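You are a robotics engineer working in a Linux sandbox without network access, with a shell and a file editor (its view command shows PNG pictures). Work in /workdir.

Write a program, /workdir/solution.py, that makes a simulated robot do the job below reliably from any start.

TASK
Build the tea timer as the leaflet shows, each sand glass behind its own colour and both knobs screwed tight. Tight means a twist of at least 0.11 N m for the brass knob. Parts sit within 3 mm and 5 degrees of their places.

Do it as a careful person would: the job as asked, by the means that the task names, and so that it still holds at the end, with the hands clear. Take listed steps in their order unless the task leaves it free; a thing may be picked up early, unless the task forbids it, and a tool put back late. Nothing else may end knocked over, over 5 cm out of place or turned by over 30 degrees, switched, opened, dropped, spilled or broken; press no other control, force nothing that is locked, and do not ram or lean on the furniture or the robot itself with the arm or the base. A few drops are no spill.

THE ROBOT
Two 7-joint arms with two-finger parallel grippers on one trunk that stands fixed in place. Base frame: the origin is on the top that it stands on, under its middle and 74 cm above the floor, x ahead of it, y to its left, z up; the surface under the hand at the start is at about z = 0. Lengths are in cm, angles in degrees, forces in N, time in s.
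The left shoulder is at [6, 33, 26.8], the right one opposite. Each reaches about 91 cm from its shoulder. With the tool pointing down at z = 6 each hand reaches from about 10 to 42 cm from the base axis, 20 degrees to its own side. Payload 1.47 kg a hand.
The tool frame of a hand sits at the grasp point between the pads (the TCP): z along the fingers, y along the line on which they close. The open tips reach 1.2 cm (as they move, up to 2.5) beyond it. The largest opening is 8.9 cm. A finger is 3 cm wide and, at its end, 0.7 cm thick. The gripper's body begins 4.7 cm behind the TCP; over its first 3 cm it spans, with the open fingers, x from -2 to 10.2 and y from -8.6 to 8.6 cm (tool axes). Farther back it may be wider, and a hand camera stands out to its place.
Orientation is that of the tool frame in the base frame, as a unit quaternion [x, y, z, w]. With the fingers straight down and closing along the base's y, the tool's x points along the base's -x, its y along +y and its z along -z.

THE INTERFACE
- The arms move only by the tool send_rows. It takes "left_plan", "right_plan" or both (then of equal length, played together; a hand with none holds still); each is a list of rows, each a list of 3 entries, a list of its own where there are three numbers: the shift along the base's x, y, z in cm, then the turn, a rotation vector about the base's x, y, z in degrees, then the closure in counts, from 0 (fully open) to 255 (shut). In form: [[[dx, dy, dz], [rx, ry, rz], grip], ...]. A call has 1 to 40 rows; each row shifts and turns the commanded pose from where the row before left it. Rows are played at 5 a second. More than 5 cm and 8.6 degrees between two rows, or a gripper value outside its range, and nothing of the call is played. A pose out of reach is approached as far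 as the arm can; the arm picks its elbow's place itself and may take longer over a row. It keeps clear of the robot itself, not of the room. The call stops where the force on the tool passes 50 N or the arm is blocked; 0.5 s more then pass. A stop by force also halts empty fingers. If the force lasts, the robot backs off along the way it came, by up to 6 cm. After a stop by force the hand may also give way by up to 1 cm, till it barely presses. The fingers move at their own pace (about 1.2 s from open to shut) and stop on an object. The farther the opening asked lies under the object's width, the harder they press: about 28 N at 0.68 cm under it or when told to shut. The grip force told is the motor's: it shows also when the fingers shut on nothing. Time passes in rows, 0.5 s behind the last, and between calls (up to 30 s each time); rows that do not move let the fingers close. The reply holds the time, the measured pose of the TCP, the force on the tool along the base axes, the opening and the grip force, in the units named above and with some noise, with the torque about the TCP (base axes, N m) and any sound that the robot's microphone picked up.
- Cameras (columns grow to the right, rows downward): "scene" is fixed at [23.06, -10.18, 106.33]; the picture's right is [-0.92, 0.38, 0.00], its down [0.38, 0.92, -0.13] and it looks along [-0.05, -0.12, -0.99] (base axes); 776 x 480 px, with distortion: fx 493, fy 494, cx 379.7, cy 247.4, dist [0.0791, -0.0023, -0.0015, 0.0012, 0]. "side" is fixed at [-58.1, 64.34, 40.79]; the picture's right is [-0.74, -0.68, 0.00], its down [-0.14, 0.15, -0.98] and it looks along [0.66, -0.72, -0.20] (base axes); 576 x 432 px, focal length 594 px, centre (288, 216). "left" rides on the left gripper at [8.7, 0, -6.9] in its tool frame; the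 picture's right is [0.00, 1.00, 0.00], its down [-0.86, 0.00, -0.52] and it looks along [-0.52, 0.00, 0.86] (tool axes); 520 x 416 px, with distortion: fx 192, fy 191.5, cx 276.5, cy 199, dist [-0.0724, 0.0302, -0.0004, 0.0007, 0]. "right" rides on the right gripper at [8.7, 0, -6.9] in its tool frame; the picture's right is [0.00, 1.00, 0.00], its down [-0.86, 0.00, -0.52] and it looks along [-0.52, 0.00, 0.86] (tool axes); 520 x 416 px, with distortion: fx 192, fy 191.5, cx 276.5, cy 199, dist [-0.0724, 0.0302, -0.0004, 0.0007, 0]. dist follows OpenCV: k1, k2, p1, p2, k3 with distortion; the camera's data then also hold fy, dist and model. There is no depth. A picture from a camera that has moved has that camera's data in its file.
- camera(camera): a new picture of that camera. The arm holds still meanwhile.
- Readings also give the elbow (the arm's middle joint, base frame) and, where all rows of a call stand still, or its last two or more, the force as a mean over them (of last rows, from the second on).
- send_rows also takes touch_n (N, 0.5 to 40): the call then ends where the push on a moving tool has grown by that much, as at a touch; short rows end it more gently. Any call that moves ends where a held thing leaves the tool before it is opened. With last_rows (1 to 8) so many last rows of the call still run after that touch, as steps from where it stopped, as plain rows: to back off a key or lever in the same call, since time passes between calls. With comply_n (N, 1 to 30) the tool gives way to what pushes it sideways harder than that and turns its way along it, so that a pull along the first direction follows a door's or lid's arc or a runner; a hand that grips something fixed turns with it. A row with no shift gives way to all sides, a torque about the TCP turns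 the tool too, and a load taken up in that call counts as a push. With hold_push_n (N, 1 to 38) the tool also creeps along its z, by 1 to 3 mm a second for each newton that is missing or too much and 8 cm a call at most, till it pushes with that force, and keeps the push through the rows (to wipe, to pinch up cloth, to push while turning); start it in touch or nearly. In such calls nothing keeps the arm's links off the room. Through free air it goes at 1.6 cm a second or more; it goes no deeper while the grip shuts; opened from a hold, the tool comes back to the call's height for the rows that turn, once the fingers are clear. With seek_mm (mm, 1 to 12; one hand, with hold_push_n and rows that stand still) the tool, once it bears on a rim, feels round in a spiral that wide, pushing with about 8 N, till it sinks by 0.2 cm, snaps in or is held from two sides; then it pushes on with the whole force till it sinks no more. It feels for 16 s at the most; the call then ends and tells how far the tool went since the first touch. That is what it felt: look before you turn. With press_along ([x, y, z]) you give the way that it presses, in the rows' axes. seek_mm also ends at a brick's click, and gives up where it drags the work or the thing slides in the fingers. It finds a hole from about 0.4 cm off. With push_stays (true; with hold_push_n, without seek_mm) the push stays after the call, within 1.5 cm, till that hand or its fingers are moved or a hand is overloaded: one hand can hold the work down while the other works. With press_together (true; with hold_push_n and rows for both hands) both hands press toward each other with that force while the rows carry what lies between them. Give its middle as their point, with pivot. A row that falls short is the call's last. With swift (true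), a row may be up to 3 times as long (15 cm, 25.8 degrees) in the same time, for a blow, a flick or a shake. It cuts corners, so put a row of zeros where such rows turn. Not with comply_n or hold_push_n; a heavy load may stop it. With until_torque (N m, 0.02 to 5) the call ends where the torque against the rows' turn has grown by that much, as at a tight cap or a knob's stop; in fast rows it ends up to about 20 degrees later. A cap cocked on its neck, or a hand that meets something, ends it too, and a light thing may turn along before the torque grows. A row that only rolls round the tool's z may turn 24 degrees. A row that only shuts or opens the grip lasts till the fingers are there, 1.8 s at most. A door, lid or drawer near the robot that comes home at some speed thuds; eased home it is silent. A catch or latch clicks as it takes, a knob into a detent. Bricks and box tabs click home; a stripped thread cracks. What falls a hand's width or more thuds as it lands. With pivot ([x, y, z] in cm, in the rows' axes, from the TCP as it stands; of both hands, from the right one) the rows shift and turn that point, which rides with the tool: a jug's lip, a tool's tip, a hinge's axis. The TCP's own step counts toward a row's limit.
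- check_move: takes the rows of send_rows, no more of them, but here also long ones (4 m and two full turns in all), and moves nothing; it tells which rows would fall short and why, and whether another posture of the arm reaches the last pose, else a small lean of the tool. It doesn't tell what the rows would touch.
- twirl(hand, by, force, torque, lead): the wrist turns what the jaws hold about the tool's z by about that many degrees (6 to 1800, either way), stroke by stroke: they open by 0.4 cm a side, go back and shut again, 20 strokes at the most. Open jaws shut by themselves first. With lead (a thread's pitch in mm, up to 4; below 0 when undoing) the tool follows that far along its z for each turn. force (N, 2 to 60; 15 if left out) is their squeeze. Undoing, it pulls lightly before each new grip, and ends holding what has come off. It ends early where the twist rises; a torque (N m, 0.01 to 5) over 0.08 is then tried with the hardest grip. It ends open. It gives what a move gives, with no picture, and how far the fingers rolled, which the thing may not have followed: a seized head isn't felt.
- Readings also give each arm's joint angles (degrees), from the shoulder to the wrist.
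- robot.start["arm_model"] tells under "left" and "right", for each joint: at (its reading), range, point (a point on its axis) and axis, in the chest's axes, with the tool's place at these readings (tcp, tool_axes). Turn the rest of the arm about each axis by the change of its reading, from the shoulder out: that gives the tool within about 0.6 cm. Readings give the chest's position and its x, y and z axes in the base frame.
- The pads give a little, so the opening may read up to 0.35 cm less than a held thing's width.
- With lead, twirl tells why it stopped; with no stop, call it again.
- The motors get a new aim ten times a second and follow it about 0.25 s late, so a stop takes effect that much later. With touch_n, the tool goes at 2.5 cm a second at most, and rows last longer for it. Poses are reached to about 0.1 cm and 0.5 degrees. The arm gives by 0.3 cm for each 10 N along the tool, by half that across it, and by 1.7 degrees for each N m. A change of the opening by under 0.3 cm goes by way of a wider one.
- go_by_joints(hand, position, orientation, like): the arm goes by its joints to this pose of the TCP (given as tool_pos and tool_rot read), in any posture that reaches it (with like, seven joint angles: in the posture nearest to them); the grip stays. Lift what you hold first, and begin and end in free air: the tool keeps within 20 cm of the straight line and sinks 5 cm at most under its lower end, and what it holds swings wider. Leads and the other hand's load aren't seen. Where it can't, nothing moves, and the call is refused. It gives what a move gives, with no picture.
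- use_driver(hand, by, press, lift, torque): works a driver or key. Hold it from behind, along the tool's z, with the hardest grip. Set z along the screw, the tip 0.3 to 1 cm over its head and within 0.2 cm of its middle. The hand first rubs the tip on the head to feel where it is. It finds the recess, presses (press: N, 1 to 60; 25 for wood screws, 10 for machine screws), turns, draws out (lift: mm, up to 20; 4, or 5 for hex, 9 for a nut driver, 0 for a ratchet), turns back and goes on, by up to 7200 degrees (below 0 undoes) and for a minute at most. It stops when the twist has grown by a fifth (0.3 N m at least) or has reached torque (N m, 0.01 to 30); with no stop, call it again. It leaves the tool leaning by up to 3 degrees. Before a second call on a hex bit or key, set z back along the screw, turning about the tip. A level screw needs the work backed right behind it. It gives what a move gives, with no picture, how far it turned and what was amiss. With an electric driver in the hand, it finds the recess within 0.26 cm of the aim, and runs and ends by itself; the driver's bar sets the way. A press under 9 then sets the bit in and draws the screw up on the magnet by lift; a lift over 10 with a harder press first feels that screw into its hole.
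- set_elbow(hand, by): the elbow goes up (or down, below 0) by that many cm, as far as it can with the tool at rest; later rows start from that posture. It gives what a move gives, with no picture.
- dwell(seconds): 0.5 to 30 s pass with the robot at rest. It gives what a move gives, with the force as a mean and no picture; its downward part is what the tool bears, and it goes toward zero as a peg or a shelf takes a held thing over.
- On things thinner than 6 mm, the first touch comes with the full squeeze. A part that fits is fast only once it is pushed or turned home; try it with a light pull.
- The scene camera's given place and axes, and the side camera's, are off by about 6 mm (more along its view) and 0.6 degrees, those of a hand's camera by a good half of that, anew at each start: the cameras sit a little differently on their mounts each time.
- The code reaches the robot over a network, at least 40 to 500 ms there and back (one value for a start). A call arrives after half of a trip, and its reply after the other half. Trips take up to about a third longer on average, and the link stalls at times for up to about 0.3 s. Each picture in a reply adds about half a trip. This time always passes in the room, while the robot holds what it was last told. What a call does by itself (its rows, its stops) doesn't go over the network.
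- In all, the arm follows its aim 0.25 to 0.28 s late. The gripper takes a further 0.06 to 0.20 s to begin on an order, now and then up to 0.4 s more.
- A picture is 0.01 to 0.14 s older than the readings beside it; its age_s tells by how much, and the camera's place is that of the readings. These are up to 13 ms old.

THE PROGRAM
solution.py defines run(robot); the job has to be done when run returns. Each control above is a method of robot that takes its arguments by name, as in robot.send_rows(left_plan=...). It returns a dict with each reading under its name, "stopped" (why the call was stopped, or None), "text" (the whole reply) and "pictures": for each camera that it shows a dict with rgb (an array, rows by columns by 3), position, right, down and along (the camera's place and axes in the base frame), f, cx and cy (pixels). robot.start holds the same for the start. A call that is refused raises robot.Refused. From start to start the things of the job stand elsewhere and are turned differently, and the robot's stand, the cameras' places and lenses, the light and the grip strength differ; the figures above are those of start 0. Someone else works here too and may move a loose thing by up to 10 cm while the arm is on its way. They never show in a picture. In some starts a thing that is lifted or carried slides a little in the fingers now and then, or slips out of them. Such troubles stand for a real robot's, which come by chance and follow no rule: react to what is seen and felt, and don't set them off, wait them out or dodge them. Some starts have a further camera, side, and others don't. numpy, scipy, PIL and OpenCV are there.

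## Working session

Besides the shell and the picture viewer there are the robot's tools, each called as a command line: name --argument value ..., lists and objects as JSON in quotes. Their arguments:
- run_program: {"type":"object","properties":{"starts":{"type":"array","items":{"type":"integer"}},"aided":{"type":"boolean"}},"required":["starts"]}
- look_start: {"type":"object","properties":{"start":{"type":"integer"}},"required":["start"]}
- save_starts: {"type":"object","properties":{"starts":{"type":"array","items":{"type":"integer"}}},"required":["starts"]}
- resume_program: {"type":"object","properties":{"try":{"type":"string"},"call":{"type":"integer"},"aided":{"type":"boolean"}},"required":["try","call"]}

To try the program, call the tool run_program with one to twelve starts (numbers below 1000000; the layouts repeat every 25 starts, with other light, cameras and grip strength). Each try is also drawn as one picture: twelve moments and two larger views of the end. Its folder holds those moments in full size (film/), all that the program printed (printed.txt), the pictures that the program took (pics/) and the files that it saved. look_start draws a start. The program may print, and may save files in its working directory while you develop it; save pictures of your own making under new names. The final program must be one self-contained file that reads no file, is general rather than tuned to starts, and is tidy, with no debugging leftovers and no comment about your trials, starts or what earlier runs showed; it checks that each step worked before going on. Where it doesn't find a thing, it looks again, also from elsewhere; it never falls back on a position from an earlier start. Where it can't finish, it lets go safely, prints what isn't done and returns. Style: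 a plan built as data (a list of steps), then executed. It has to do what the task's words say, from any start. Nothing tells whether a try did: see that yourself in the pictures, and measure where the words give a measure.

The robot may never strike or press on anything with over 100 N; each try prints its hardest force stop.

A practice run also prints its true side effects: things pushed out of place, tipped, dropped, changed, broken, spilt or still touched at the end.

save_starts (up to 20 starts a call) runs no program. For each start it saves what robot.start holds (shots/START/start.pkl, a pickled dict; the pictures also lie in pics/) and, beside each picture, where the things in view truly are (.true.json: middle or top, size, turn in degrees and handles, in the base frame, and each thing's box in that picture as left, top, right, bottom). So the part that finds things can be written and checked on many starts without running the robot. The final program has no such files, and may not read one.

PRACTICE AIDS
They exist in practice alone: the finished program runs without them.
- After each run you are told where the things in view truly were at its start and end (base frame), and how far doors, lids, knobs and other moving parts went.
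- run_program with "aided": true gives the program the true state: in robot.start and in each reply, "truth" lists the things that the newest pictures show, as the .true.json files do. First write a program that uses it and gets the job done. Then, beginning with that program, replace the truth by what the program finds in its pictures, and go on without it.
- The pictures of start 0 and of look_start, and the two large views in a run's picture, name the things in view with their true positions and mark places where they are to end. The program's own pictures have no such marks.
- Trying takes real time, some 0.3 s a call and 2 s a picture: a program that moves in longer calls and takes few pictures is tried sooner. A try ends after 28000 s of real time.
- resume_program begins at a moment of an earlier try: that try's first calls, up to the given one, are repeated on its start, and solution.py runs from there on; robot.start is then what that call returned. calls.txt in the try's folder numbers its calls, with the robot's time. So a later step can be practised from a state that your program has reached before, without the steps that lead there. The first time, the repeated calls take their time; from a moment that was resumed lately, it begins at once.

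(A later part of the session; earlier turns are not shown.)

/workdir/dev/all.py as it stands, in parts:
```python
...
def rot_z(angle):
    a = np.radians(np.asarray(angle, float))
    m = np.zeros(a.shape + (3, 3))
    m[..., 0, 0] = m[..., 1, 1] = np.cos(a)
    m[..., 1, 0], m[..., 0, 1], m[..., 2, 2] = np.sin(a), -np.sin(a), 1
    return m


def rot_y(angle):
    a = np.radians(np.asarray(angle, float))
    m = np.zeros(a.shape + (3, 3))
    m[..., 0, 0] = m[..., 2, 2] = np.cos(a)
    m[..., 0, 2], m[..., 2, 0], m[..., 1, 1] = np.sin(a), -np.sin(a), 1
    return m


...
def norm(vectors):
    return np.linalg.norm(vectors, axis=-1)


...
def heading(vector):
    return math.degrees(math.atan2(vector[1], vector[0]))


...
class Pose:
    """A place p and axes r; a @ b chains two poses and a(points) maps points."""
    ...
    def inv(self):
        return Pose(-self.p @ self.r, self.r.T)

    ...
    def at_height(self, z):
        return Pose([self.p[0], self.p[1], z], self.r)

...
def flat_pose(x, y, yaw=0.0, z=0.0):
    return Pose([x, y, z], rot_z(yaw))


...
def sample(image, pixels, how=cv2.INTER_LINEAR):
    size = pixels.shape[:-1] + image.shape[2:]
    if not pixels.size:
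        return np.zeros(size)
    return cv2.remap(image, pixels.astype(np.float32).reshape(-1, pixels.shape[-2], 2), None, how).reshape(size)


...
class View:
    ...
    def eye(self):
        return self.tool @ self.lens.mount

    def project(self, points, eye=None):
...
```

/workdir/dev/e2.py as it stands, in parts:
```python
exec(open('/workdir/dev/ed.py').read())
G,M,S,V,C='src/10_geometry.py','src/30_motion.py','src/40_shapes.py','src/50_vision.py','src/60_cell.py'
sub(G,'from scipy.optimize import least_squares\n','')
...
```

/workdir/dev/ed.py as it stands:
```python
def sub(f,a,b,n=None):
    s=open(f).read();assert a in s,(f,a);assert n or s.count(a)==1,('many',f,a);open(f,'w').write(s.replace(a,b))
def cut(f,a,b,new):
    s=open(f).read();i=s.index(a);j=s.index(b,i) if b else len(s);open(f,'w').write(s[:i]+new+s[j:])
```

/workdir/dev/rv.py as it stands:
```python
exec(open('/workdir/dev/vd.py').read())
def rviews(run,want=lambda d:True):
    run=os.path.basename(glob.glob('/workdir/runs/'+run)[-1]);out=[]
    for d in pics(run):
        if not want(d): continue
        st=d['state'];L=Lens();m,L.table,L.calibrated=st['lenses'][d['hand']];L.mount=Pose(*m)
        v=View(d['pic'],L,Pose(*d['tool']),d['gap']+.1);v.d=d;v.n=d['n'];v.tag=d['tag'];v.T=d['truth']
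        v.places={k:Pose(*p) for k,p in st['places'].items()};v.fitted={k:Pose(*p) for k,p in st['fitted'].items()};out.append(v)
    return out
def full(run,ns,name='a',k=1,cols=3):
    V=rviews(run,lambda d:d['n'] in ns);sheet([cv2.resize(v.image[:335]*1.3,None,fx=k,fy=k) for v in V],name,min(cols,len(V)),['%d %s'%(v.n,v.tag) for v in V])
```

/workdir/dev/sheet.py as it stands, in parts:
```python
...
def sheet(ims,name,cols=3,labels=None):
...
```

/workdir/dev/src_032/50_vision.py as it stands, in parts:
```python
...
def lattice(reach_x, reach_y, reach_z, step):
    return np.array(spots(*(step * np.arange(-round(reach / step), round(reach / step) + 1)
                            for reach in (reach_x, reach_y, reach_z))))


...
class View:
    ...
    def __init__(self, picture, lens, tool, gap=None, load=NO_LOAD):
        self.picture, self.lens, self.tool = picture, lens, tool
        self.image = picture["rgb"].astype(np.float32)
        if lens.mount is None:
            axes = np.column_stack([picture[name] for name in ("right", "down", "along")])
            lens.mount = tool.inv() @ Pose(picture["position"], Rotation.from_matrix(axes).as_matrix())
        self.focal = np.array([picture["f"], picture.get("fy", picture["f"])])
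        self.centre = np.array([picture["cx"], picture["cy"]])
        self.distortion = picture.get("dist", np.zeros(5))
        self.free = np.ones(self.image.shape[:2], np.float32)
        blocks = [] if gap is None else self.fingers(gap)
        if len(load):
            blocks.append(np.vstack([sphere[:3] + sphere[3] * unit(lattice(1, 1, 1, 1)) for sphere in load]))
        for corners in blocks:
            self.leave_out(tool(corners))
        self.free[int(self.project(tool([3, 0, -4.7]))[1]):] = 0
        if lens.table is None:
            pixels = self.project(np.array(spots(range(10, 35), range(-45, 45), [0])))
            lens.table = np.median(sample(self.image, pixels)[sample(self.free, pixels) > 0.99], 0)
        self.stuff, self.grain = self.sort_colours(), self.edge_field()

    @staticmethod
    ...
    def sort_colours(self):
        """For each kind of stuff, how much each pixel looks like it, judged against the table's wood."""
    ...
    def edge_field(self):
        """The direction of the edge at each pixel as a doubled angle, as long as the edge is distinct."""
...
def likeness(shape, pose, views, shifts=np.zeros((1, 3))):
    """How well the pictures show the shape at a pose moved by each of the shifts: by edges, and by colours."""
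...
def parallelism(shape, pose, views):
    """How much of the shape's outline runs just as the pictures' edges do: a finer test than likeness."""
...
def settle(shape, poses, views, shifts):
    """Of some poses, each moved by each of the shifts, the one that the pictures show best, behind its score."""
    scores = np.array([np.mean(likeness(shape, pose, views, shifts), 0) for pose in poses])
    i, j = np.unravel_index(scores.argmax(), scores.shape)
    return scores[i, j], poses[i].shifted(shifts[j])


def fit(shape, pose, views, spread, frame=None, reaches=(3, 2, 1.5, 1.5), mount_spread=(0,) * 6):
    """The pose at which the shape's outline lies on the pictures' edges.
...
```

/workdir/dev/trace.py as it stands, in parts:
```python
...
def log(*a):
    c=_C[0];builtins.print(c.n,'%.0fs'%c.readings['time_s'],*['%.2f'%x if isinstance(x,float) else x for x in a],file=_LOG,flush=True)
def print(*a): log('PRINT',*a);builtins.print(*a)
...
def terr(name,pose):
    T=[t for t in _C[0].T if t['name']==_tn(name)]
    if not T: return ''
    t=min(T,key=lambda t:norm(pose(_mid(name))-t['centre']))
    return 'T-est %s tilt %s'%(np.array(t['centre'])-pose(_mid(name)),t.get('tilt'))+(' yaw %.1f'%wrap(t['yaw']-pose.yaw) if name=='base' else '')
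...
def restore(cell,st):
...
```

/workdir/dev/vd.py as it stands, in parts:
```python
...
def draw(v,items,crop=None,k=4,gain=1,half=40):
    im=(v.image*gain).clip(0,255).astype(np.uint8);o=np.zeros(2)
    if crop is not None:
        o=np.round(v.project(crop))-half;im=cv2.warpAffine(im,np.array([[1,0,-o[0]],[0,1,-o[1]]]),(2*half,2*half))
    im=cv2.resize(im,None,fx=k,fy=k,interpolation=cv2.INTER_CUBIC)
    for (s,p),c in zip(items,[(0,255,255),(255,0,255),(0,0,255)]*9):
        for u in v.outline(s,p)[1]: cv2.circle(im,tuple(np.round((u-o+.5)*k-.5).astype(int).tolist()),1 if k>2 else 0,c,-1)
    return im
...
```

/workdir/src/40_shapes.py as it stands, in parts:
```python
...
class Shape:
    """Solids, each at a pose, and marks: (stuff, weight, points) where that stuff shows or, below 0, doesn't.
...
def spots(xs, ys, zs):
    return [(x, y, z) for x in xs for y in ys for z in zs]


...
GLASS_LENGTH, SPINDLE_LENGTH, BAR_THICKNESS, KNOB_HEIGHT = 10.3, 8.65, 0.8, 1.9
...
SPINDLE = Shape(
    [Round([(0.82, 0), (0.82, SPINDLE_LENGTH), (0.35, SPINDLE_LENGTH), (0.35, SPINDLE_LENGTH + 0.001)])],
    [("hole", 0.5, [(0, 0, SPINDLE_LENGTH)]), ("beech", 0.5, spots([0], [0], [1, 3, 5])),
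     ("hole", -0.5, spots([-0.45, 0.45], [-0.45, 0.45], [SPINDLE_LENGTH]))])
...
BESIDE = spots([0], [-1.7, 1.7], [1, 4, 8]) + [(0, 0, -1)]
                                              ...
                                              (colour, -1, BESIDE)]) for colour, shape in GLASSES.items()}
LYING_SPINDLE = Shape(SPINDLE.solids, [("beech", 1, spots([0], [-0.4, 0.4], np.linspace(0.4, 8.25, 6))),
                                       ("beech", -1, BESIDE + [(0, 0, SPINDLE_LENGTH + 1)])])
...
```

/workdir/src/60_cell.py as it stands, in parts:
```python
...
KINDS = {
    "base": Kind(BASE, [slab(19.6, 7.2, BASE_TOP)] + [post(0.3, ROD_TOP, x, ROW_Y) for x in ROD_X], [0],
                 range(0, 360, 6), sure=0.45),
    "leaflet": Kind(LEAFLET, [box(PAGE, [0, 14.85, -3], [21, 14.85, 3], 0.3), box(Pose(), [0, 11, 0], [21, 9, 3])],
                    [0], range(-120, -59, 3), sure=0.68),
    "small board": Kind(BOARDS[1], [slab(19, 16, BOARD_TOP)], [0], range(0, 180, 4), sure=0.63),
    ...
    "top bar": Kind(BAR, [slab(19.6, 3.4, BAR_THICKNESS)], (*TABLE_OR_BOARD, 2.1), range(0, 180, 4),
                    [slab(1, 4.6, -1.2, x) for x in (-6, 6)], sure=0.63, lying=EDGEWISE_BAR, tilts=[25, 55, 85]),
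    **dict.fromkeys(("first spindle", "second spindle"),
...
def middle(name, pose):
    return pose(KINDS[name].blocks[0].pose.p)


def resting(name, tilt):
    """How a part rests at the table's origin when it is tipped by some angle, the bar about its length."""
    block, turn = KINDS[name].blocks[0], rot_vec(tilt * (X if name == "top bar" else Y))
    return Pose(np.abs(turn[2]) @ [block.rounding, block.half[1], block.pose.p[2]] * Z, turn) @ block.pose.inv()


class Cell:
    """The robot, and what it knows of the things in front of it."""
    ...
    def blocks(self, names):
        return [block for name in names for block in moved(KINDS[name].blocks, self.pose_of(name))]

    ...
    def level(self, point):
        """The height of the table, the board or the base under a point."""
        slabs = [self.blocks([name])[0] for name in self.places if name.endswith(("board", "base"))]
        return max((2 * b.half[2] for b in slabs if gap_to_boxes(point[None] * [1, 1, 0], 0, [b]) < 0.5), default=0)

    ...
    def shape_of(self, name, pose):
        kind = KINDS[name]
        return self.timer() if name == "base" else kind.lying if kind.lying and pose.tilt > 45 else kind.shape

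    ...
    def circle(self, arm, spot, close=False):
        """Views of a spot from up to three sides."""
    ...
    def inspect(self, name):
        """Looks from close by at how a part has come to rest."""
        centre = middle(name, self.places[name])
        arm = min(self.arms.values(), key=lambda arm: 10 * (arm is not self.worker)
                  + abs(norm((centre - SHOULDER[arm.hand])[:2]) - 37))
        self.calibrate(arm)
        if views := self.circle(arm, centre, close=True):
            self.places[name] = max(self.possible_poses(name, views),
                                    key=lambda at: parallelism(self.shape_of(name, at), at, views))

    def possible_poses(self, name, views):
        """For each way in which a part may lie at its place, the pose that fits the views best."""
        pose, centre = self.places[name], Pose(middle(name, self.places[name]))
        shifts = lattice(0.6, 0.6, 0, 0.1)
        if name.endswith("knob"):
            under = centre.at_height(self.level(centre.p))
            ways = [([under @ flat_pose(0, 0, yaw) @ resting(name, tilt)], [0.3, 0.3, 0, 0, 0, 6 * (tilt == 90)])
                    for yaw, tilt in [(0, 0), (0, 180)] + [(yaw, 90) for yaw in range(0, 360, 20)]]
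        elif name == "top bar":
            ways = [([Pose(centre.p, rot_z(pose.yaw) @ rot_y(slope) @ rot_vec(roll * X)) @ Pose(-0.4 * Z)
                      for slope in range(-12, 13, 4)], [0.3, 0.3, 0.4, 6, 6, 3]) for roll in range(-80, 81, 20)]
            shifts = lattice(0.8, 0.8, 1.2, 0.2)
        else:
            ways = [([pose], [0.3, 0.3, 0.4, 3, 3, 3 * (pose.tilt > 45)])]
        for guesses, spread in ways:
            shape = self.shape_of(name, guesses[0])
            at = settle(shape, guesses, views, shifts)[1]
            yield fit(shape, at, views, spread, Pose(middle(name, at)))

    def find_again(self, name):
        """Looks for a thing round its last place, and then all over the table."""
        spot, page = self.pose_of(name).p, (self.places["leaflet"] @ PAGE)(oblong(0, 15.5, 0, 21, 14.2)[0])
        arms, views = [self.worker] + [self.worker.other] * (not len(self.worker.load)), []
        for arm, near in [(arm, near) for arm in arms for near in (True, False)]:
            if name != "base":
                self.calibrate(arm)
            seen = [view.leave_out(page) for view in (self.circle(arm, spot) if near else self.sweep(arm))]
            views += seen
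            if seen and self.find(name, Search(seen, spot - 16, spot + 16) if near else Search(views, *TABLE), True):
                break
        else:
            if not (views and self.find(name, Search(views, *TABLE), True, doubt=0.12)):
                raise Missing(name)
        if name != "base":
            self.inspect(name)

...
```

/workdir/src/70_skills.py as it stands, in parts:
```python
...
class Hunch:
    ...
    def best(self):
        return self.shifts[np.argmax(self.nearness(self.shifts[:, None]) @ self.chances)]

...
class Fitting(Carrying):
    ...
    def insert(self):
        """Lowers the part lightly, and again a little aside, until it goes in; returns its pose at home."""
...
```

run_program --starts '[217,218,220,224]' --aided true

```text
start 217: the program ran to its end; ended at 1005 s after 606 calls; force stops 0; side effects: none; picture: runs/034_start217/film.png
truly, at the start (base frame, cm): timer base middle [29.2, -20.3, 6.3], turned 152.0 degrees; green sand glass middle [17.9, 5.2, 6.0], turned 150.0 degrees; red sand glass middle [27.6, 6.0, 6.0], turned 150.0 degrees; yellow sand glass middle [23.3, 14.7, 6.0], turned 150.0 degrees; top bar middle [21.6, -44.3, 2.5], turned -86.0 degrees; spindle middle [33.2, -37.5, 5.2], turned -176.0 degrees; spindle middle [34.0, -49.5, 5.2], turned -176.0 degrees; brass knob middle [27.9, -40.4, 1.9], turned -176.0 degrees; brass knob middle [26.8, -53.4, 1.9], turned -45.0 degrees; tea timer leaflet middle [54.5, -19.9, 13.3], turned -86.0 degrees; sand glass board middle [23.7, 8.2, 0.9], turned -120.0 degrees
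truly, at the end (base frame, cm): 
Not done: green glass, red glass, yellow glass, first spindle, second spindle, top bar, first knob, second knob.

start 218: the program ran to its end; ended at 948 s after 716 calls; force stops 0; side effects: none; picture: runs/034_start218/film.png
truly, at the start (base frame, cm): timer base middle [21.2, 1.9, 6.3], turned -103.0 degrees; green sand glass middle [18.9, 22.9, 6.0], turned 152.0 degrees; red sand glass middle [28.6, 23.9, 6.0], turned 152.0 degrees; yellow sand glass middle [24.1, 32.6, 6.0], turned 152.0 degrees; top bar middle [19.6, -24.0, 2.5], turned -90.0 degrees; spindle middle [31.5, -17.9, 5.2], turned -180.0 degrees; spindle middle [31.6, -29.9, 5.2], turned -180.0 degrees; brass knob middle [26.8, -15.0, 1.9], turned 119.0 degrees; brass knob middle [26.1, -27.4, 1.9], turned -180.0 degrees; tea timer leaflet middle [49.6, -5.5, 13.3], turned -93.0 degrees; spindle board middle [25.6, -23.9, 1.5], turned -90.0 degrees; sand glass board middle [24.6, 26.1, 0.9], turned -118.0 degrees
truly, at the end (base frame, cm): timer base middle [21.2, 1.9, 6.3], turned -103.0 degrees; green sand glass middle [18.9, 22.9, 6.0], turned 152.0 degrees; red sand glass middle [32.0, -4.0, 5.1], turned -109.0 degrees; yellow sand glass middle [24.1, 32.6, 6.0], turned 152.0 degrees; top bar middle [40.0, -44.0, 0.4], turned -150.0 degrees; spindle middle [44.9, -28.0, 1.0], turned 164.0 degrees; spindle middle [31.6, -29.9, 5.2], turned -180.0 degrees; brass knob middle [26.8, -15.0, 1.9], turned 119.0 degrees; brass knob middle [26.1, -27.4, 1.9], turned -180.0 degrees; spindle board middle [25.6, -23.9, 1.5], turned -90.0 degrees
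Not done: green glass, red glass, yellow glass, first spindle, second spindle, top bar, first knob, second knob.

start 220: the program ran to its end; ended at 712 s after 435 calls; force stops 0; side effects: none; picture: runs/034_start220/film.png
truly, at the start (base frame, cm): timer base middle [22.9, -13.1, 6.3], turned -65.0 degrees; green sand glass middle [25.5, 6.6, 6.0], turned 166.0 degrees; red sand glass middle [34.6, 10.0, 6.0], turned 166.0 degrees; yellow sand glass middle [28.2, 17.3, 6.0], turned 166.0 degrees; top bar middle [25.0, -36.5, 2.5], turned -90.0 degrees; spindle middle [37.0, -30.5, 5.2], turned 180.0 degrees; spindle middle [37.0, -42.5, 5.2], turned 180.0 degrees; brass knob middle [32.4, -35.0, 1.9], turned 85.0 degrees; brass knob middle [34.4, -48.7, 1.0], turned 114.0 degrees; tea timer leaflet middle [52.4, -21.7, 13.3], turned -90.0 degrees; sand glass board middle [30.2, 11.1, 0.9], turned -104.0 degrees; spindle board middle [31.0, -36.5, 1.5], turned -90.0 degrees
truly, at the end (base frame, cm): 
Not done: green glass, red glass, yellow glass, first spindle, second spindle, top bar, first knob, second knob.

start 224: the program ran to its end; ended at 737 s after 417 calls; force stops 0; side effects: none; picture: runs/034_start224/film.png
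truly, at the start (base frame, cm): timer base middle [19.8, -3.6, 6.3], turned -91.0 degrees; green sand glass middle [26.2, 15.4, 6.0], turned 161.0 degrees; red sand glass middle [35.5, 18.1, 6.0], turned 161.0 degrees; yellow sand glass middle [29.7, 25.8, 6.0], turned 161.0 degrees; top bar middle [25.0, -26.5, 2.5], turned -90.0 degrees; spindle middle [37.0, -20.5, 5.2], turned 180.0 degrees; spindle middle [37.0, -32.5, 5.2], turned 180.0 degrees; brass knob middle [29.6, -21.2, 1.9], turned -56.0 degrees; brass knob middle [30.2, -42.3, 1.0], turned -56.0 degrees; tea timer leaflet middle [55.2, 9.1, 13.3], turned -84.0 degrees; spindle board middle [31.0, -26.5, 1.5], turned -90.0 degrees; sand glass board middle [31.3, 19.5, 0.9], turned -109.0 degrees
truly, at the end (base frame, cm): timer base middle [19.8, -3.6, 6.3], turned -91.0 degrees; green sand glass middle [26.2, 15.4, 6.0], turned 161.0 degrees; red sand glass middle [24.0, -52.1, 5.1], turned 95.0 degrees; yellow sand glass middle [29.7, 25.8, 6.0], turned 161.0 degrees; top bar middle [11.8, -27.6, 0.4], turned -44.0 degrees; spindle middle [36.0, -52.0, 4.3], turned 109.0 degrees; spindle middle [37.0, -32.6, 5.2], turned 180.0 degrees; brass knob middle [29.6, -21.2, 1.9], turned -56.0 degrees; brass knob middle [30.2, -42.3, 1.0], turned -56.0 degrees
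Not done: green glass, red glass, yellow glass, first spindle, second spindle, top bar, first knob, second knob.
```

```bash
cd /workdir && cat > dev/dr.sh <<'E'
for d in /workdir/runs/$1*; do echo == $d; grep "TROUBLE\|inspect\|=====\|find\|EXC\|stopped\|DROPPED\|truth" $d/log.txt | sed 's/  */ /g; s/top bar/B/; s/ glass//; s/first spindle/S/; s/\(lean [0-9]*\) .*cpu/\1 cpu/; s/ [0-9]*s / /; s/T-est//; s/\[ /[/g; s/\([^0-9]\)0\.\([0-9]\)/\1.\2/g' | grep -v "truth" | cut -c1-110; done
E
sh dev/dr.sh 034
```

```text
== /workdir/runs/034_start217
39 ===== red right lean 0 cpu 3
58 DROPPED
75 find red True [.6 .92] [24.83 7.32 .9 ] .00  [-.03 -.02 -.05] tilt 0
99 inspect red [24.85 7.28 6.03] .05 -17.21  [-.05 .02 -.03] tilt 0
99 ===== S right lean 0 cpu 3
117 DROPPED
134 find S False
150 find S False
168 find base True [.76 .98] [29.12 -20.29 0. ] .00  [.08 -.01 0. ] tilt 0 yaw -.1
198 find S False
198 find S False
198 TROUBLE the S isn't where it should be
224 find S True [.51 .48] [33.71 -49.68 1.72] 90.00  [.53 4.49 3.48] tilt 0
249 inspect S [33.74 -53.3 1.91] 90.66 -93.45  [.26 3.8 3.29] tilt 0
249 ===== S right lean 46 cpu 2
259 TROUBLE the S isn't where it should be
274 find S False
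290 find S False
320 find S False
320 find S False
320 TROUBLE the S isn't where it should be
320 ===== B right lean 12 cpu 5
339 DROPPED
357 find B True [.56 .88] [20.96 -54.44 1.62] 25.00  [.3 .14 -.08] tilt 20
381 inspect B [21.38 -54.21 1.89] 20.02 -126.56  [.02 .01 .01] tilt 20
381 ===== B right lean 12 cpu 2
399 DROPPED
416 find B True [.56 .78] [27. -55.91 .72] 25.00  [-.46 -.3 1.22] tilt 154
440 inspect B [26.4 -56.3 2.27] 25.92 -128.72  [-0. 0. .03] tilt 154
440 ===== red right lean 0 cpu 4
471 ===== S right lean 46 cpu 5
478 TROUBLE the S isn't where it should be
493 find S False
509 find S False
539 find S False
539 find S True [.32 .55] [27.7 -57.2 .82] 90.00  [3.5 11.08 4.38] tilt 0
567 inspect S [30.53 -59.88 .96] 94.93 -51.33  [3.37 10.38 4.24] tilt 0
567 ===== none S cpu 0
567 ===== none S cpu 0
567 TROUBLE no arm can take hold of the S
573 ===== none S cpu 0
573 ===== none S cpu 0
573 TROUBLE no arm can take hold of the S
576 ===== B right lean 12 cpu 3
== /workdir/runs/034_start218
40 ===== red right lean 0 cpu 3
60 DROPPED
78 find red True [.35 .98] [35.35 31.42 1.94] 90.00  [.32 -.01 .46] tilt 96
96 find base True [.6 .94] [21.25 1.97 0. ] .00  [-.05 -.07 0. ] tilt 0 yaw -.5
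123 inspect red [31.82 27.67 2.27] 83.65 -133.40  [.18 .13 .13] tilt 96
123 ===== S left lean 0 cpu 3
141 DROPPED
158 find S False
179 find S False
193 find S False
214 find S False
214 find S False
214 TROUBLE the S isn't where it should be
228 find S False
249 find S False
265 find S True [.65 .44] [34.73 -13.4 1.72] 90.00  [-.01 -.11 -.02] tilt 90
292 inspect S [33.3 -17.53 1.71] 89.11 -108.69  [0. -.07 -.01] tilt 90
292 ===== none S cpu 0
292 ===== S right lean 89 cpu 8
331 find S True [.46 .64] [36.38 -46.52 .82] 90.00  [-.17 .26 -.02] tilt 90
355 inspect S [40.15 -44.28 .33] 90.57 30.83  [-.25 .28 .47] tilt 90
355 ===== S right lean 56 cpu 2
393 find S True [.63 1. ] [42.13 -32.38 0. ] .00  [.07 -.02 -.03] tilt 0
417 inspect S [42.14 -32.38 4.3 ] .18 -88.47  [.06 -.02 0. ] tilt 0
417 ===== S right lean 0 cpu 3
434 DROPPED
451 find S True [.52 .49] [43.5 -32.02 .82] 90.00  [.17 -.12 .18] tilt 87
466 inspect S [44.91 -27.89 1.04] 81.71 73.14  [-.01 -.11 -.04] tilt 87
466 ===== B right lean 25 cpu 7
481 DROPPED
498 find B True [.77 .98] [20.5 -25.1 2.1] .00  [0. 0. 0.] tilt 0
522 inspect B [20.5 -25.04 2.46] 1.24 -9.13  [0. -.06 .04] tilt 0
522 ===== B right lean 25 cpu 7
540 DROPPED
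558 find B True [.8 .94] [20.94 -21.88 2.1 ] .00  [-.04 .08 0. ] tilt 13
582 inspect B [20.96 -21.83 2.54] 12.81 -2.19  [-.06 .03 -.04] tilt 13
582 ===== red right lean 49 cpu 11
623 find red True [.59 .96] [31.6 -3.9 0. ] .00  [.2 0. -.05] tilt 180
647 inspect red [31.74 -3.97 5.4 ] .26 -57.82  [.06 .07 -.3 ] tilt 180
647 ===== red right lean 0 cpu 4
676 ===== none S cpu 0
676 ===== none S cpu 0
676 TROUBLE no arm can take hold of the S
679 ===== none S cpu 0
679 ===== none S cpu 0
679 TROUBLE no arm can take hold of the S
682 ===== none S cpu 0
682 ===== none S cpu 0
682 TROUBLE no arm can take hold of the S
685 ===== B right lean 12 cpu 5
== /workdir/runs/034_start220
39 ===== red right lean 0 cpu 3
59 DROPPED
77 find red True [.33 .96] [34.17 9.58 1.94] 90.00  [.2 .03 .46] tilt 96
95 find base True [.73 .97] [23.05 -13.17 0. ] .00  [-.15 .07 0. ] tilt 0 yaw -.4
122 inspect red [33.05 14.64 2.34] 95.00 106.11  [.05 -.04 .06] tilt 96
122 ===== S right lean 0 cpu 4
141 DROPPED
158 find S False
174 find S False
203 find S False
203 find S True [.19 .5 ] [18.55 74.69 0. ] .00  [15.15 -99.49 -2.73] tilt 100
203 inspect S [18.55 74.69 4.33] .00 .00  [15.15 -99.49 -2.73] tilt 100
203 ===== B right lean 25 cpu 7
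223 DROPPED
240 find B True [.68 .93] [15.19 -36.1 0. ] .00  [.11 -0. 0. ] tilt 180
249 inspect B [15.83 -36.57 -1.14] 56.37 157.27  [-.53 .47 1.54] tilt 180
249 ===== none B cpu 1
249 TROUBLE no arm can take hold of the B
252 ===== none B cpu 1
252 TROUBLE no arm can take hold of the B
255 ===== none B cpu 1
255 TROUBLE no arm can take hold of the B
258 ===== none red cpu 0
258 ===== red right lean 115 cpu 14
296 find red True [.34 1. ] [11.1 -55.91 1.04] 90.00  [-.25 -.09 -.04] tilt 90
320 inspect red [16.31 -55.97 .97] 89.20 -.42  [-.31 -.03 .03] tilt 90
320 ===== red right lean 54 cpu 9
362 find red True [.61 .9 ] [45.9 -56.02 0. ] .00  [0. .02 -.05] tilt 180
386 inspect red [45.92 -56.03 5.44] .18 137.16  [-.02 .03 -.34] tilt 180
386 ===== red right lean 0 cpu 4
415 ===== none S cpu 4
415 ===== none S cpu 39
415 TROUBLE no arm can take hold of the S
417 ===== none S cpu 4
417 ===== none S cpu 38
417 TROUBLE no arm can take hold of the S
420 ===== none S cpu 4
420 ===== none S cpu 37
420 TROUBLE no arm can take hold of the S
423 ===== none B cpu 1
423 TROUBLE no arm can take hold of the B
426 ===== none B cpu 1
426 TROUBLE no arm can take hold of the B
429 ===== none B cpu 1
429 TROUBLE no arm can take hold of the B
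== /workdir/runs/034_start224
39 ===== red right lean 0 cpu 3
59 DROPPED
77 find red True [.42 .99] [34.87 30.17 1.94] 90.00  [.16 .12 -.04] tilt 90
95 find base True [.79 .96] [19.78 -3.65 0. ] .00  [.02 .05 0. ] tilt 0 yaw .4
122 inspect red [34.11 24.94 1.9 ] 88.73 -99.07  [.09 .26 0. ] tilt 90
122 ===== S left lean 0 cpu 2
140 DROPPED
157 find S True [.61 1. ] [39.93 -20.18 .9 ] .00  [-.03 .08 -.03] tilt 0
183 inspect S [39.91 -20.15 5.23] .18 110.44  [-.01 .05 -.03] tilt 0
183 ===== B right lean 12 cpu 6
198 send_rows ['stopped in row 1 (right hand): the held thing left the tool; the commanded pose is now the mea
198 TROUBLE the right arm's move ended early: stopped in row 1 (right hand): the held thing left the tool; the
213 find B True [.71 .92] [24.71 -26.91 1.62] 25.00  [.33 .17 .52] tilt 0
237 inspect B [25.25 -26.72 2.49] .31 -166.45  [-.05 .02 .01] tilt 0
237 ===== B right lean 25 cpu 6
255 DROPPED
272 find B True [.65 .94] [11.72 -27.65 0. ] .00  [.08 .05 0. ] tilt 0
281 inspect B [12.91 -26.67 .52] 56.95 -133.78  [-1.11 -.93 -.12] tilt 0
281 ===== none B cpu 4
281 TROUBLE no arm can take hold of the B
284 ===== none B cpu 4
284 TROUBLE no arm can take hold of the B
287 ===== none B cpu 4
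287 TROUBLE no arm can take hold of the B
290 ===== red right lean 54 cpu 19
327 find red True [.65 .98] [34.01 -3.86 0. ] .00  [-.01 .06 -.05] tilt 180
351 inspect red [34.02 -3.83 5.46] .26 35.88  [-.02 .03 -.36] tilt 180
351 ===== red right lean 0 cpu 3
380 ===== S right lean 0 cpu 4
407 ===== none B cpu 4
407 TROUBLE no arm can take hold of the B
410 ===== none B cpu 5
410 TROUBLE no arm can take hold of the B
413 ===== none B cpu 4
413 TROUBLE no arm can take hold of the B
```

```bash
cd /workdir && grep truth runs/034_start217/log.txt | sed -n 2p | cut -c1-200; grep truth runs/034_start218/log.txt | sed -n 2p | cut -c1-200;grep truth runs/034_start220/log.txt | sed -n 2p | cut -c1-200; cat > dev/c3.py <<'E'
exec(open('/workdir/dev/rv.py').read())
ims=[];N=[]
for run,lo,hi,tgt,n in eval(sys.argv[1]):
    V=rviews(run,lambda d:lo<d['n']<=hi);tgt=np.array(tgt,float)
    V=sorted(V,key=lambda v:norm(v.eye.p-tgt))
    V=[v for v in V if 40<v.project(tgt)[0]<480 and 30<v.project(tgt)[1]<300][:n]
    ims+=[draw(v,[],tgt,2,1.3,80) for v in V];N+=[run[-3:]+' %d'%v.n for v in V]
sheet(ims,'a',4,N)
E
python dev/c3.py "[('034_start224',95,122,(34.1,25,1.9),2),('034_start224',327,351,(34,-3.8,5.4),1),('034_start217',75,99,(24.8,7.3,6),1),('034_start217',117,134,(35,-40,1),1),('034_start218',141,158,(33.3,-17.5,1.7),1),('034_start220',141,158,(33.7,-24.8,1.7),1),('034_start218',451,466,(44.9,-27.9,1),1)]"
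```

```text
198 308s truth [([35.2, -39.1, 1.7], 90), ([34.0, -49.5, 5.2], 0)]
214 265s truth [([33.3, -17.6, 1.7], 90), ([31.6, -29.9, 5.2], 0)]
203 264s truth [([33.7, -24.8, 1.6], 100), ([37.0, -42.5, 5.2], 0)]
```

View /workdir/pics/a.png

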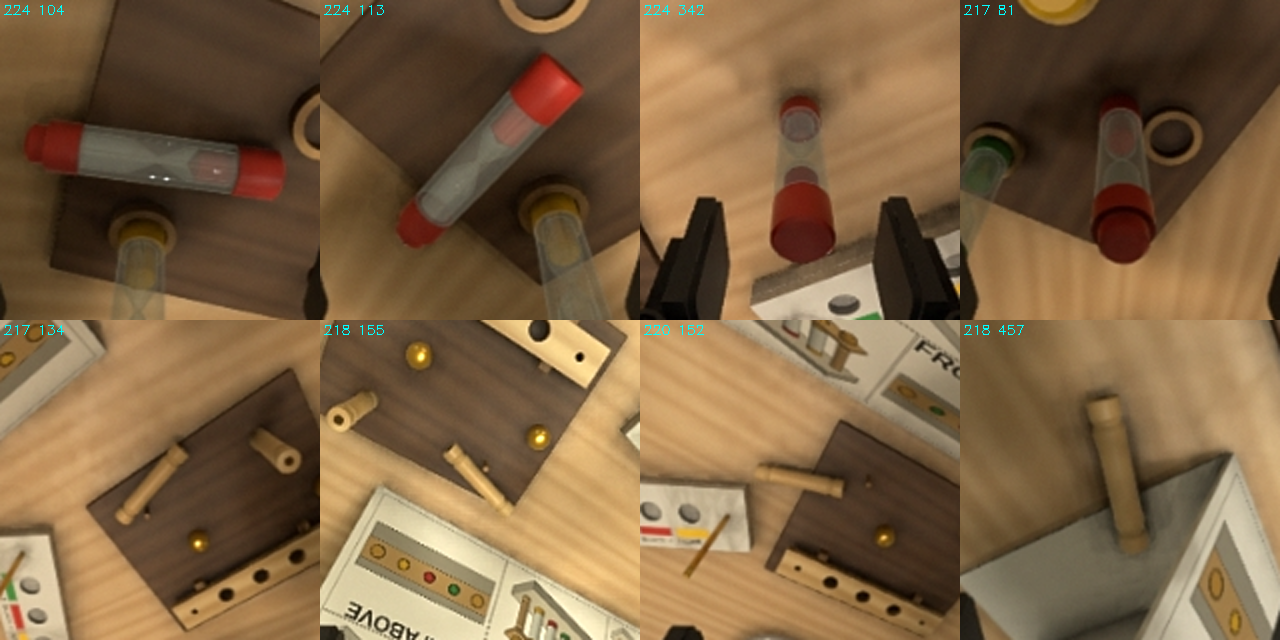

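```bash
cd /workdir && python - <<'E'
import sys;sys.path.insert(0,'dev')
from ed import *
f='src/60_cell.py'
cut(f,'''        if views := self.circle(arm, centre, close=True):''','''    def find_again''','''        if views := self.circle(arm, centre, close=True):
            self.places[name] = max(self.possible_poses(name, views), key=lambda entry: entry[0])[1]

    def possible_poses(self, name, views):
        """For each way in which a part may lie at its place, a score and the pose that fits the views best."""
        pose, centre, inward = self.places[name], middle(name, self.places[name]), KINDS[name].blocks[0].pose.inv()
        shifts, slopes = lattice(0.8, 0.8, 1.2, 0.2) + 1.2 * Z, [rot_y(slope) for slope in range(-12, 13, 4)]
        if name.endswith("knob") or (name != "top bar" and pose.tilt < 45):
            turns = [(0, 0)] + [(0, 180)] * (not name.endswith("spindle"))
            turns += [(yaw, 90) for yaw in range(0, 360, 20) if name.endswith("knob")]
            ways = [([flat_pose(*centre[:2], yaw, self.level(centre)) @ resting(name, tilt)],
                     [0.3, 0.3, 0, 0, 0, 6 * (tilt == 90)]) for yaw, tilt in turns]
            shifts = lattice(0.6, 0.6, 0, 0.1)
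        else:
            yaw = pose.yaw if name == "top bar" else heading(pose.r[:, 2])
            rests = [resting(name, tilt) for tilt in (range(-80, 81, 20) if name == "top bar" else (90, -90))]
            ways = [([Pose(centre, rot_z(yaw) @ slope @ rest.r).at_height(middle(name, rest)[2]) @ inward
                      for slope in slopes], [0.3, 0.3, 0.2, 6, 6, 3]) for rest in rests]
        for guesses, spread in ways:
            shape = self.shape_of(name, guesses[0])
            at = settle(shape, guesses, views, shifts)[1]
            at = fit(shape, at, views, spread, Pose(middle(name, at)))
            yield parallelism(shape, at, views) + 0.4 * likeness(shape, at, views)[1][0], at

''')
sub(f,'kind.lying and pose.tilt > 45 else','kind.lying and 45 < pose.tilt < 135 else')
f='src/50_vision.py'
sub(f,'''        self.stuff, self.grain = self.sort_colours(), self.edge_field()
''','''        self.grain = self.edge_field()
        self.stuff = {**self.sort_colours(), "edge": norm(self.grain)}
''')
f='src/40_shapes.py'
cut(f,'LYING_SPINDLE =','EDGEWISE_BAR','''LYING_SPINDLE = Shape(SPINDLE.solids, [("wood", 0.5, spots([0], [-0.3, 0.3], np.linspace(0.4, 8.25, 6))),
                                       ("edge", 0.5, spots([0], [-0.78, 0.78], np.linspace(0.4, 8.25, 6))),
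                                       ("edge", 0.3, spots([0], [-0.4, 0.4], [0, SPINDLE_LENGTH])),
                                       ("edge", -0.8, spots([0], [-0.78, 0.78], [-1, SPINDLE_LENGTH + 1]) + BESIDE)])
''')
E
cat > dev/c5.py <<'E'
# replays inspect episodes: c5.py runglob [name filter]
exec(open('/workdir/dev/rv.py').read())
os.chdir('/tmp');exec(open('/workdir/dev/trace.py').read());print=builtins.print
import re
for run in sorted(glob.glob('/workdir/runs/'+sys.argv[1])):
  L=open(run+'/log.txt').read().split('\n');last=0
  for l in L:
    m=re.match(r'(\d+) \d+s (find|inspect) (\w+ \w+) ',l)
    if not m: continue
    n,name=int(m[1]),m[3]
    if m[2]=='find': last=n;continue
    if len(sys.argv)>2 and not re.search(sys.argv[2],name): continue
    V=rviews(os.path.basename(run),lambda d:last<d['n']<=n and d['tag']=='look_from')[-3:]
    if not V: continue
    class R: start=V[0].d['state']['readings']
    cell=Cell(R);restore(cell,V[-1].d['state']);cell.T=sum([v.T for v in V],[])
    t=time.time();P=sorted(cell.possible_poses(name,V),key=lambda e:-e[0]);p=P[0][1]
    print(run[-3:],n,name,len(V),'%.0f %.0f'%(p.tilt,heading(p.r[:,2])),terr(name,p),['%.2f/%.0f'%(s,p.tilt) for s,p in P[:3]],'%.0fs'%(time.time()-t))
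E
python dev/c5.py '034*'
```

```text
217 99 red glass 3 0 0 T-est [-0.05  0.02 -0.05] tilt 0 ['1.09/0', '0.37/180'] 0s
217 249 first spindle 3 81 -95 T-est [0.5  3.58 3.65] tilt 0 ['0.34/81', '0.32/102'] 1s
217 381 top bar 3 20 -127 T-est [0.02 0.01 0.01] tilt 20 ['1.17/20', '1.17/20', '1.17/20'] 8s
217 440 top bar 3 26 -129 T-est [-0.    0.    0.03] tilt 154 ['1.18/26', '1.17/26', '1.17/27'] 7s
217 567 first spindle 3 82 127 T-est [ 3.49 10.73  3.24] tilt 0 ['0.68/82', '0.63/102'] 1s
218 123 red glass 3 96 47 T-est [-0.03 -0.07  0.12] tilt 96 ['0.98/96', '0.85/83'] 1s
218 292 first spindle 3 89 -109 T-est [ 0.   -0.07 -0.01] tilt 90 ['0.95/89', '0.89/91'] 1s
218 355 first spindle 3 104 32 T-est [-0.25  0.21  0.12] tilt 90 ['0.79/104', '0.76/89'] 1s
218 417 first spindle 3 0 0 T-est [ 0.06 -0.02 -0.03] tilt 0 ['1.07/0'] 0s
218 466 first spindle 3 103 -107 T-est [-0.05 -0.2   0.07] tilt 87 ['0.81/103', '0.78/77'] 1s
218 522 top bar 3 1 -9 T-est [ 0.   -0.06  0.04] tilt 0 ['1.23/1', '1.23/2', '1.23/1'] 8s
218 582 top bar 3 13 -2 T-est [-0.06  0.03 -0.04] tilt 13 ['1.20/13', '1.20/14', '1.19/14'] 7s
218 647 red glass 3 0 0 T-est [ 0.05  0.13 -0.05] tilt 180 ['0.88/0', '0.61/180'] 0s
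220 122 red glass 3 96 107 T-est [ 0.03 -0.05  0.01] tilt 96 ['1.01/96', '0.86/83'] 1s
220 249 top bar 3 2 150 T-est [-0.06 -0.01 -0.25] tilt 180 ['1.01/2', '1.01/3', '1.01/2'] 7s
220 320 red glass 3 90 -180 T-est [ 0.01 -0.03  0.01] tilt 90 ['0.93/90', '0.81/89'] 1s
220 386 red glass 3 0 0 T-est [-0.01  0.08 -0.05] tilt 180 ['0.83/0', '0.64/180'] 0s
224 122 red glass 3 91 81 T-est [ 0.04 -0.05 -0.01] tilt 90 ['0.95/91', '0.94/89'] 1s
224 183 first spindle 3 0 0 T-est [-0.01  0.05 -0.03] tilt 0 ['1.09/0'] 0s
224 237 top bar 3 0 -167 T-est [-0.05  0.02  0.01] tilt 0 ['1.24/0', '1.24/0', '1.24/1'] 7s
224 281 top bar 3 2 -146 T-est [-0.03  0.03 -0.22] tilt 0 ['0.97/2', '0.97/1', '0.97/0'] 6s
224 351 red glass 3 0 0 T-est [-0.01 -0.02 -0.05] tilt 180 ['0.83/0', '0.58/180'] 0s
```

```bash
cd /workdir && cat > dev/c6.py <<'E'
exec(open('/workdir/dev/rv.py').read())
os.chdir('/tmp');exec(open('/workdir/dev/trace.py').read());print=builtins.print
ims=[]
for run,lo,hi in (('034_start218',96,123),('034_start220',95,122),('034_start220',296,320),('034_start224',95,122)):
    V=rviews(run,lambda d:lo<d['n']<=hi and d['tag']=='look_from')[-3:]
    class R: start=V[0].d['state']['readings']
    cell=Cell(R);restore(cell,V[-1].d['state']);name='red glass'
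    P=sorted(cell.possible_poses(name,V),key=lambda e:-e[0]);sh=KINDS[name].lying
    print([('%.2f'%parallelism(sh,p,V),np.ravel(likeness(sh,p,V))) for s,p in P])
    p=P[0][1]
    for v in V:
        px=v.project(p([[0,0,3.],[0,0,7.3]]));c=np.log((sample(v.image,px)+6)/(v.lens.table+6))
        print('  red',c[:,0]-c[:,1],'warm',c[:,1]-c[:,2],'light',c[:,1])
    ims+=[draw(V[0],[(sh,q)],middle(name,p),2,1.3,80) for s,q in P]
sheet(ims,'a',4,['']*8)
E
python dev/c6.py
```

```text
[('0.67', array([0.74, 0.78])), ('0.54', array([0.59, 0.78]))]
  red [ 0.09 -0.19] warm [-0.24 -0.24] light [-0.27 -0.08]
  red [ 0.15 -0.2 ] warm [-0.23 -0.25] light [-0.26 -0.09]
  red [ 0.03 -0.18] warm [-0.22 -0.23] light [-0.24 -0.14]
[('0.67', array([0.74, 0.84])), ('0.57', array([0.55, 0.74]))]
  red [ 0.09 -0.16] warm [-0.24 -0.25] light [-0.32 -0.35]
  red [ 0.07 -0.2 ] warm [-0.23 -0.23] light [-0.36 -0.22]
  red [ 0.01 -0.22] warm [-0.22 -0.25] light [-0.45 -0.23]
[('0.59', array([0.59, 0.84])), ('0.49', array([0.4, 0.8]))]
  red [ 0.08 -0.18] warm [-0.26 -0.2 ] light [-0.6  -0.29]
  red [ 0.01 -0.18] warm [-0.24 -0.2 ] light [-0.56 -0.27]
  red [ 0.16 -0.21] warm [-0.26 -0.28] light [-0.57 -0.44]
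[('0.63', array([0.69, 0.78])), ('0.55', array([0.49, 0.98]))]
  red [ 0.04 -0.19] warm [-0.24 -0.23] light [-0.26 -0.11]
  red [ 0.13 -0.2 ] warm [-0.24 -0.25] light [-0.13 -0.02]
  red [ 0.03 -0.18] warm [-0.25 -0.25] light [-0.29 -0.19]
```

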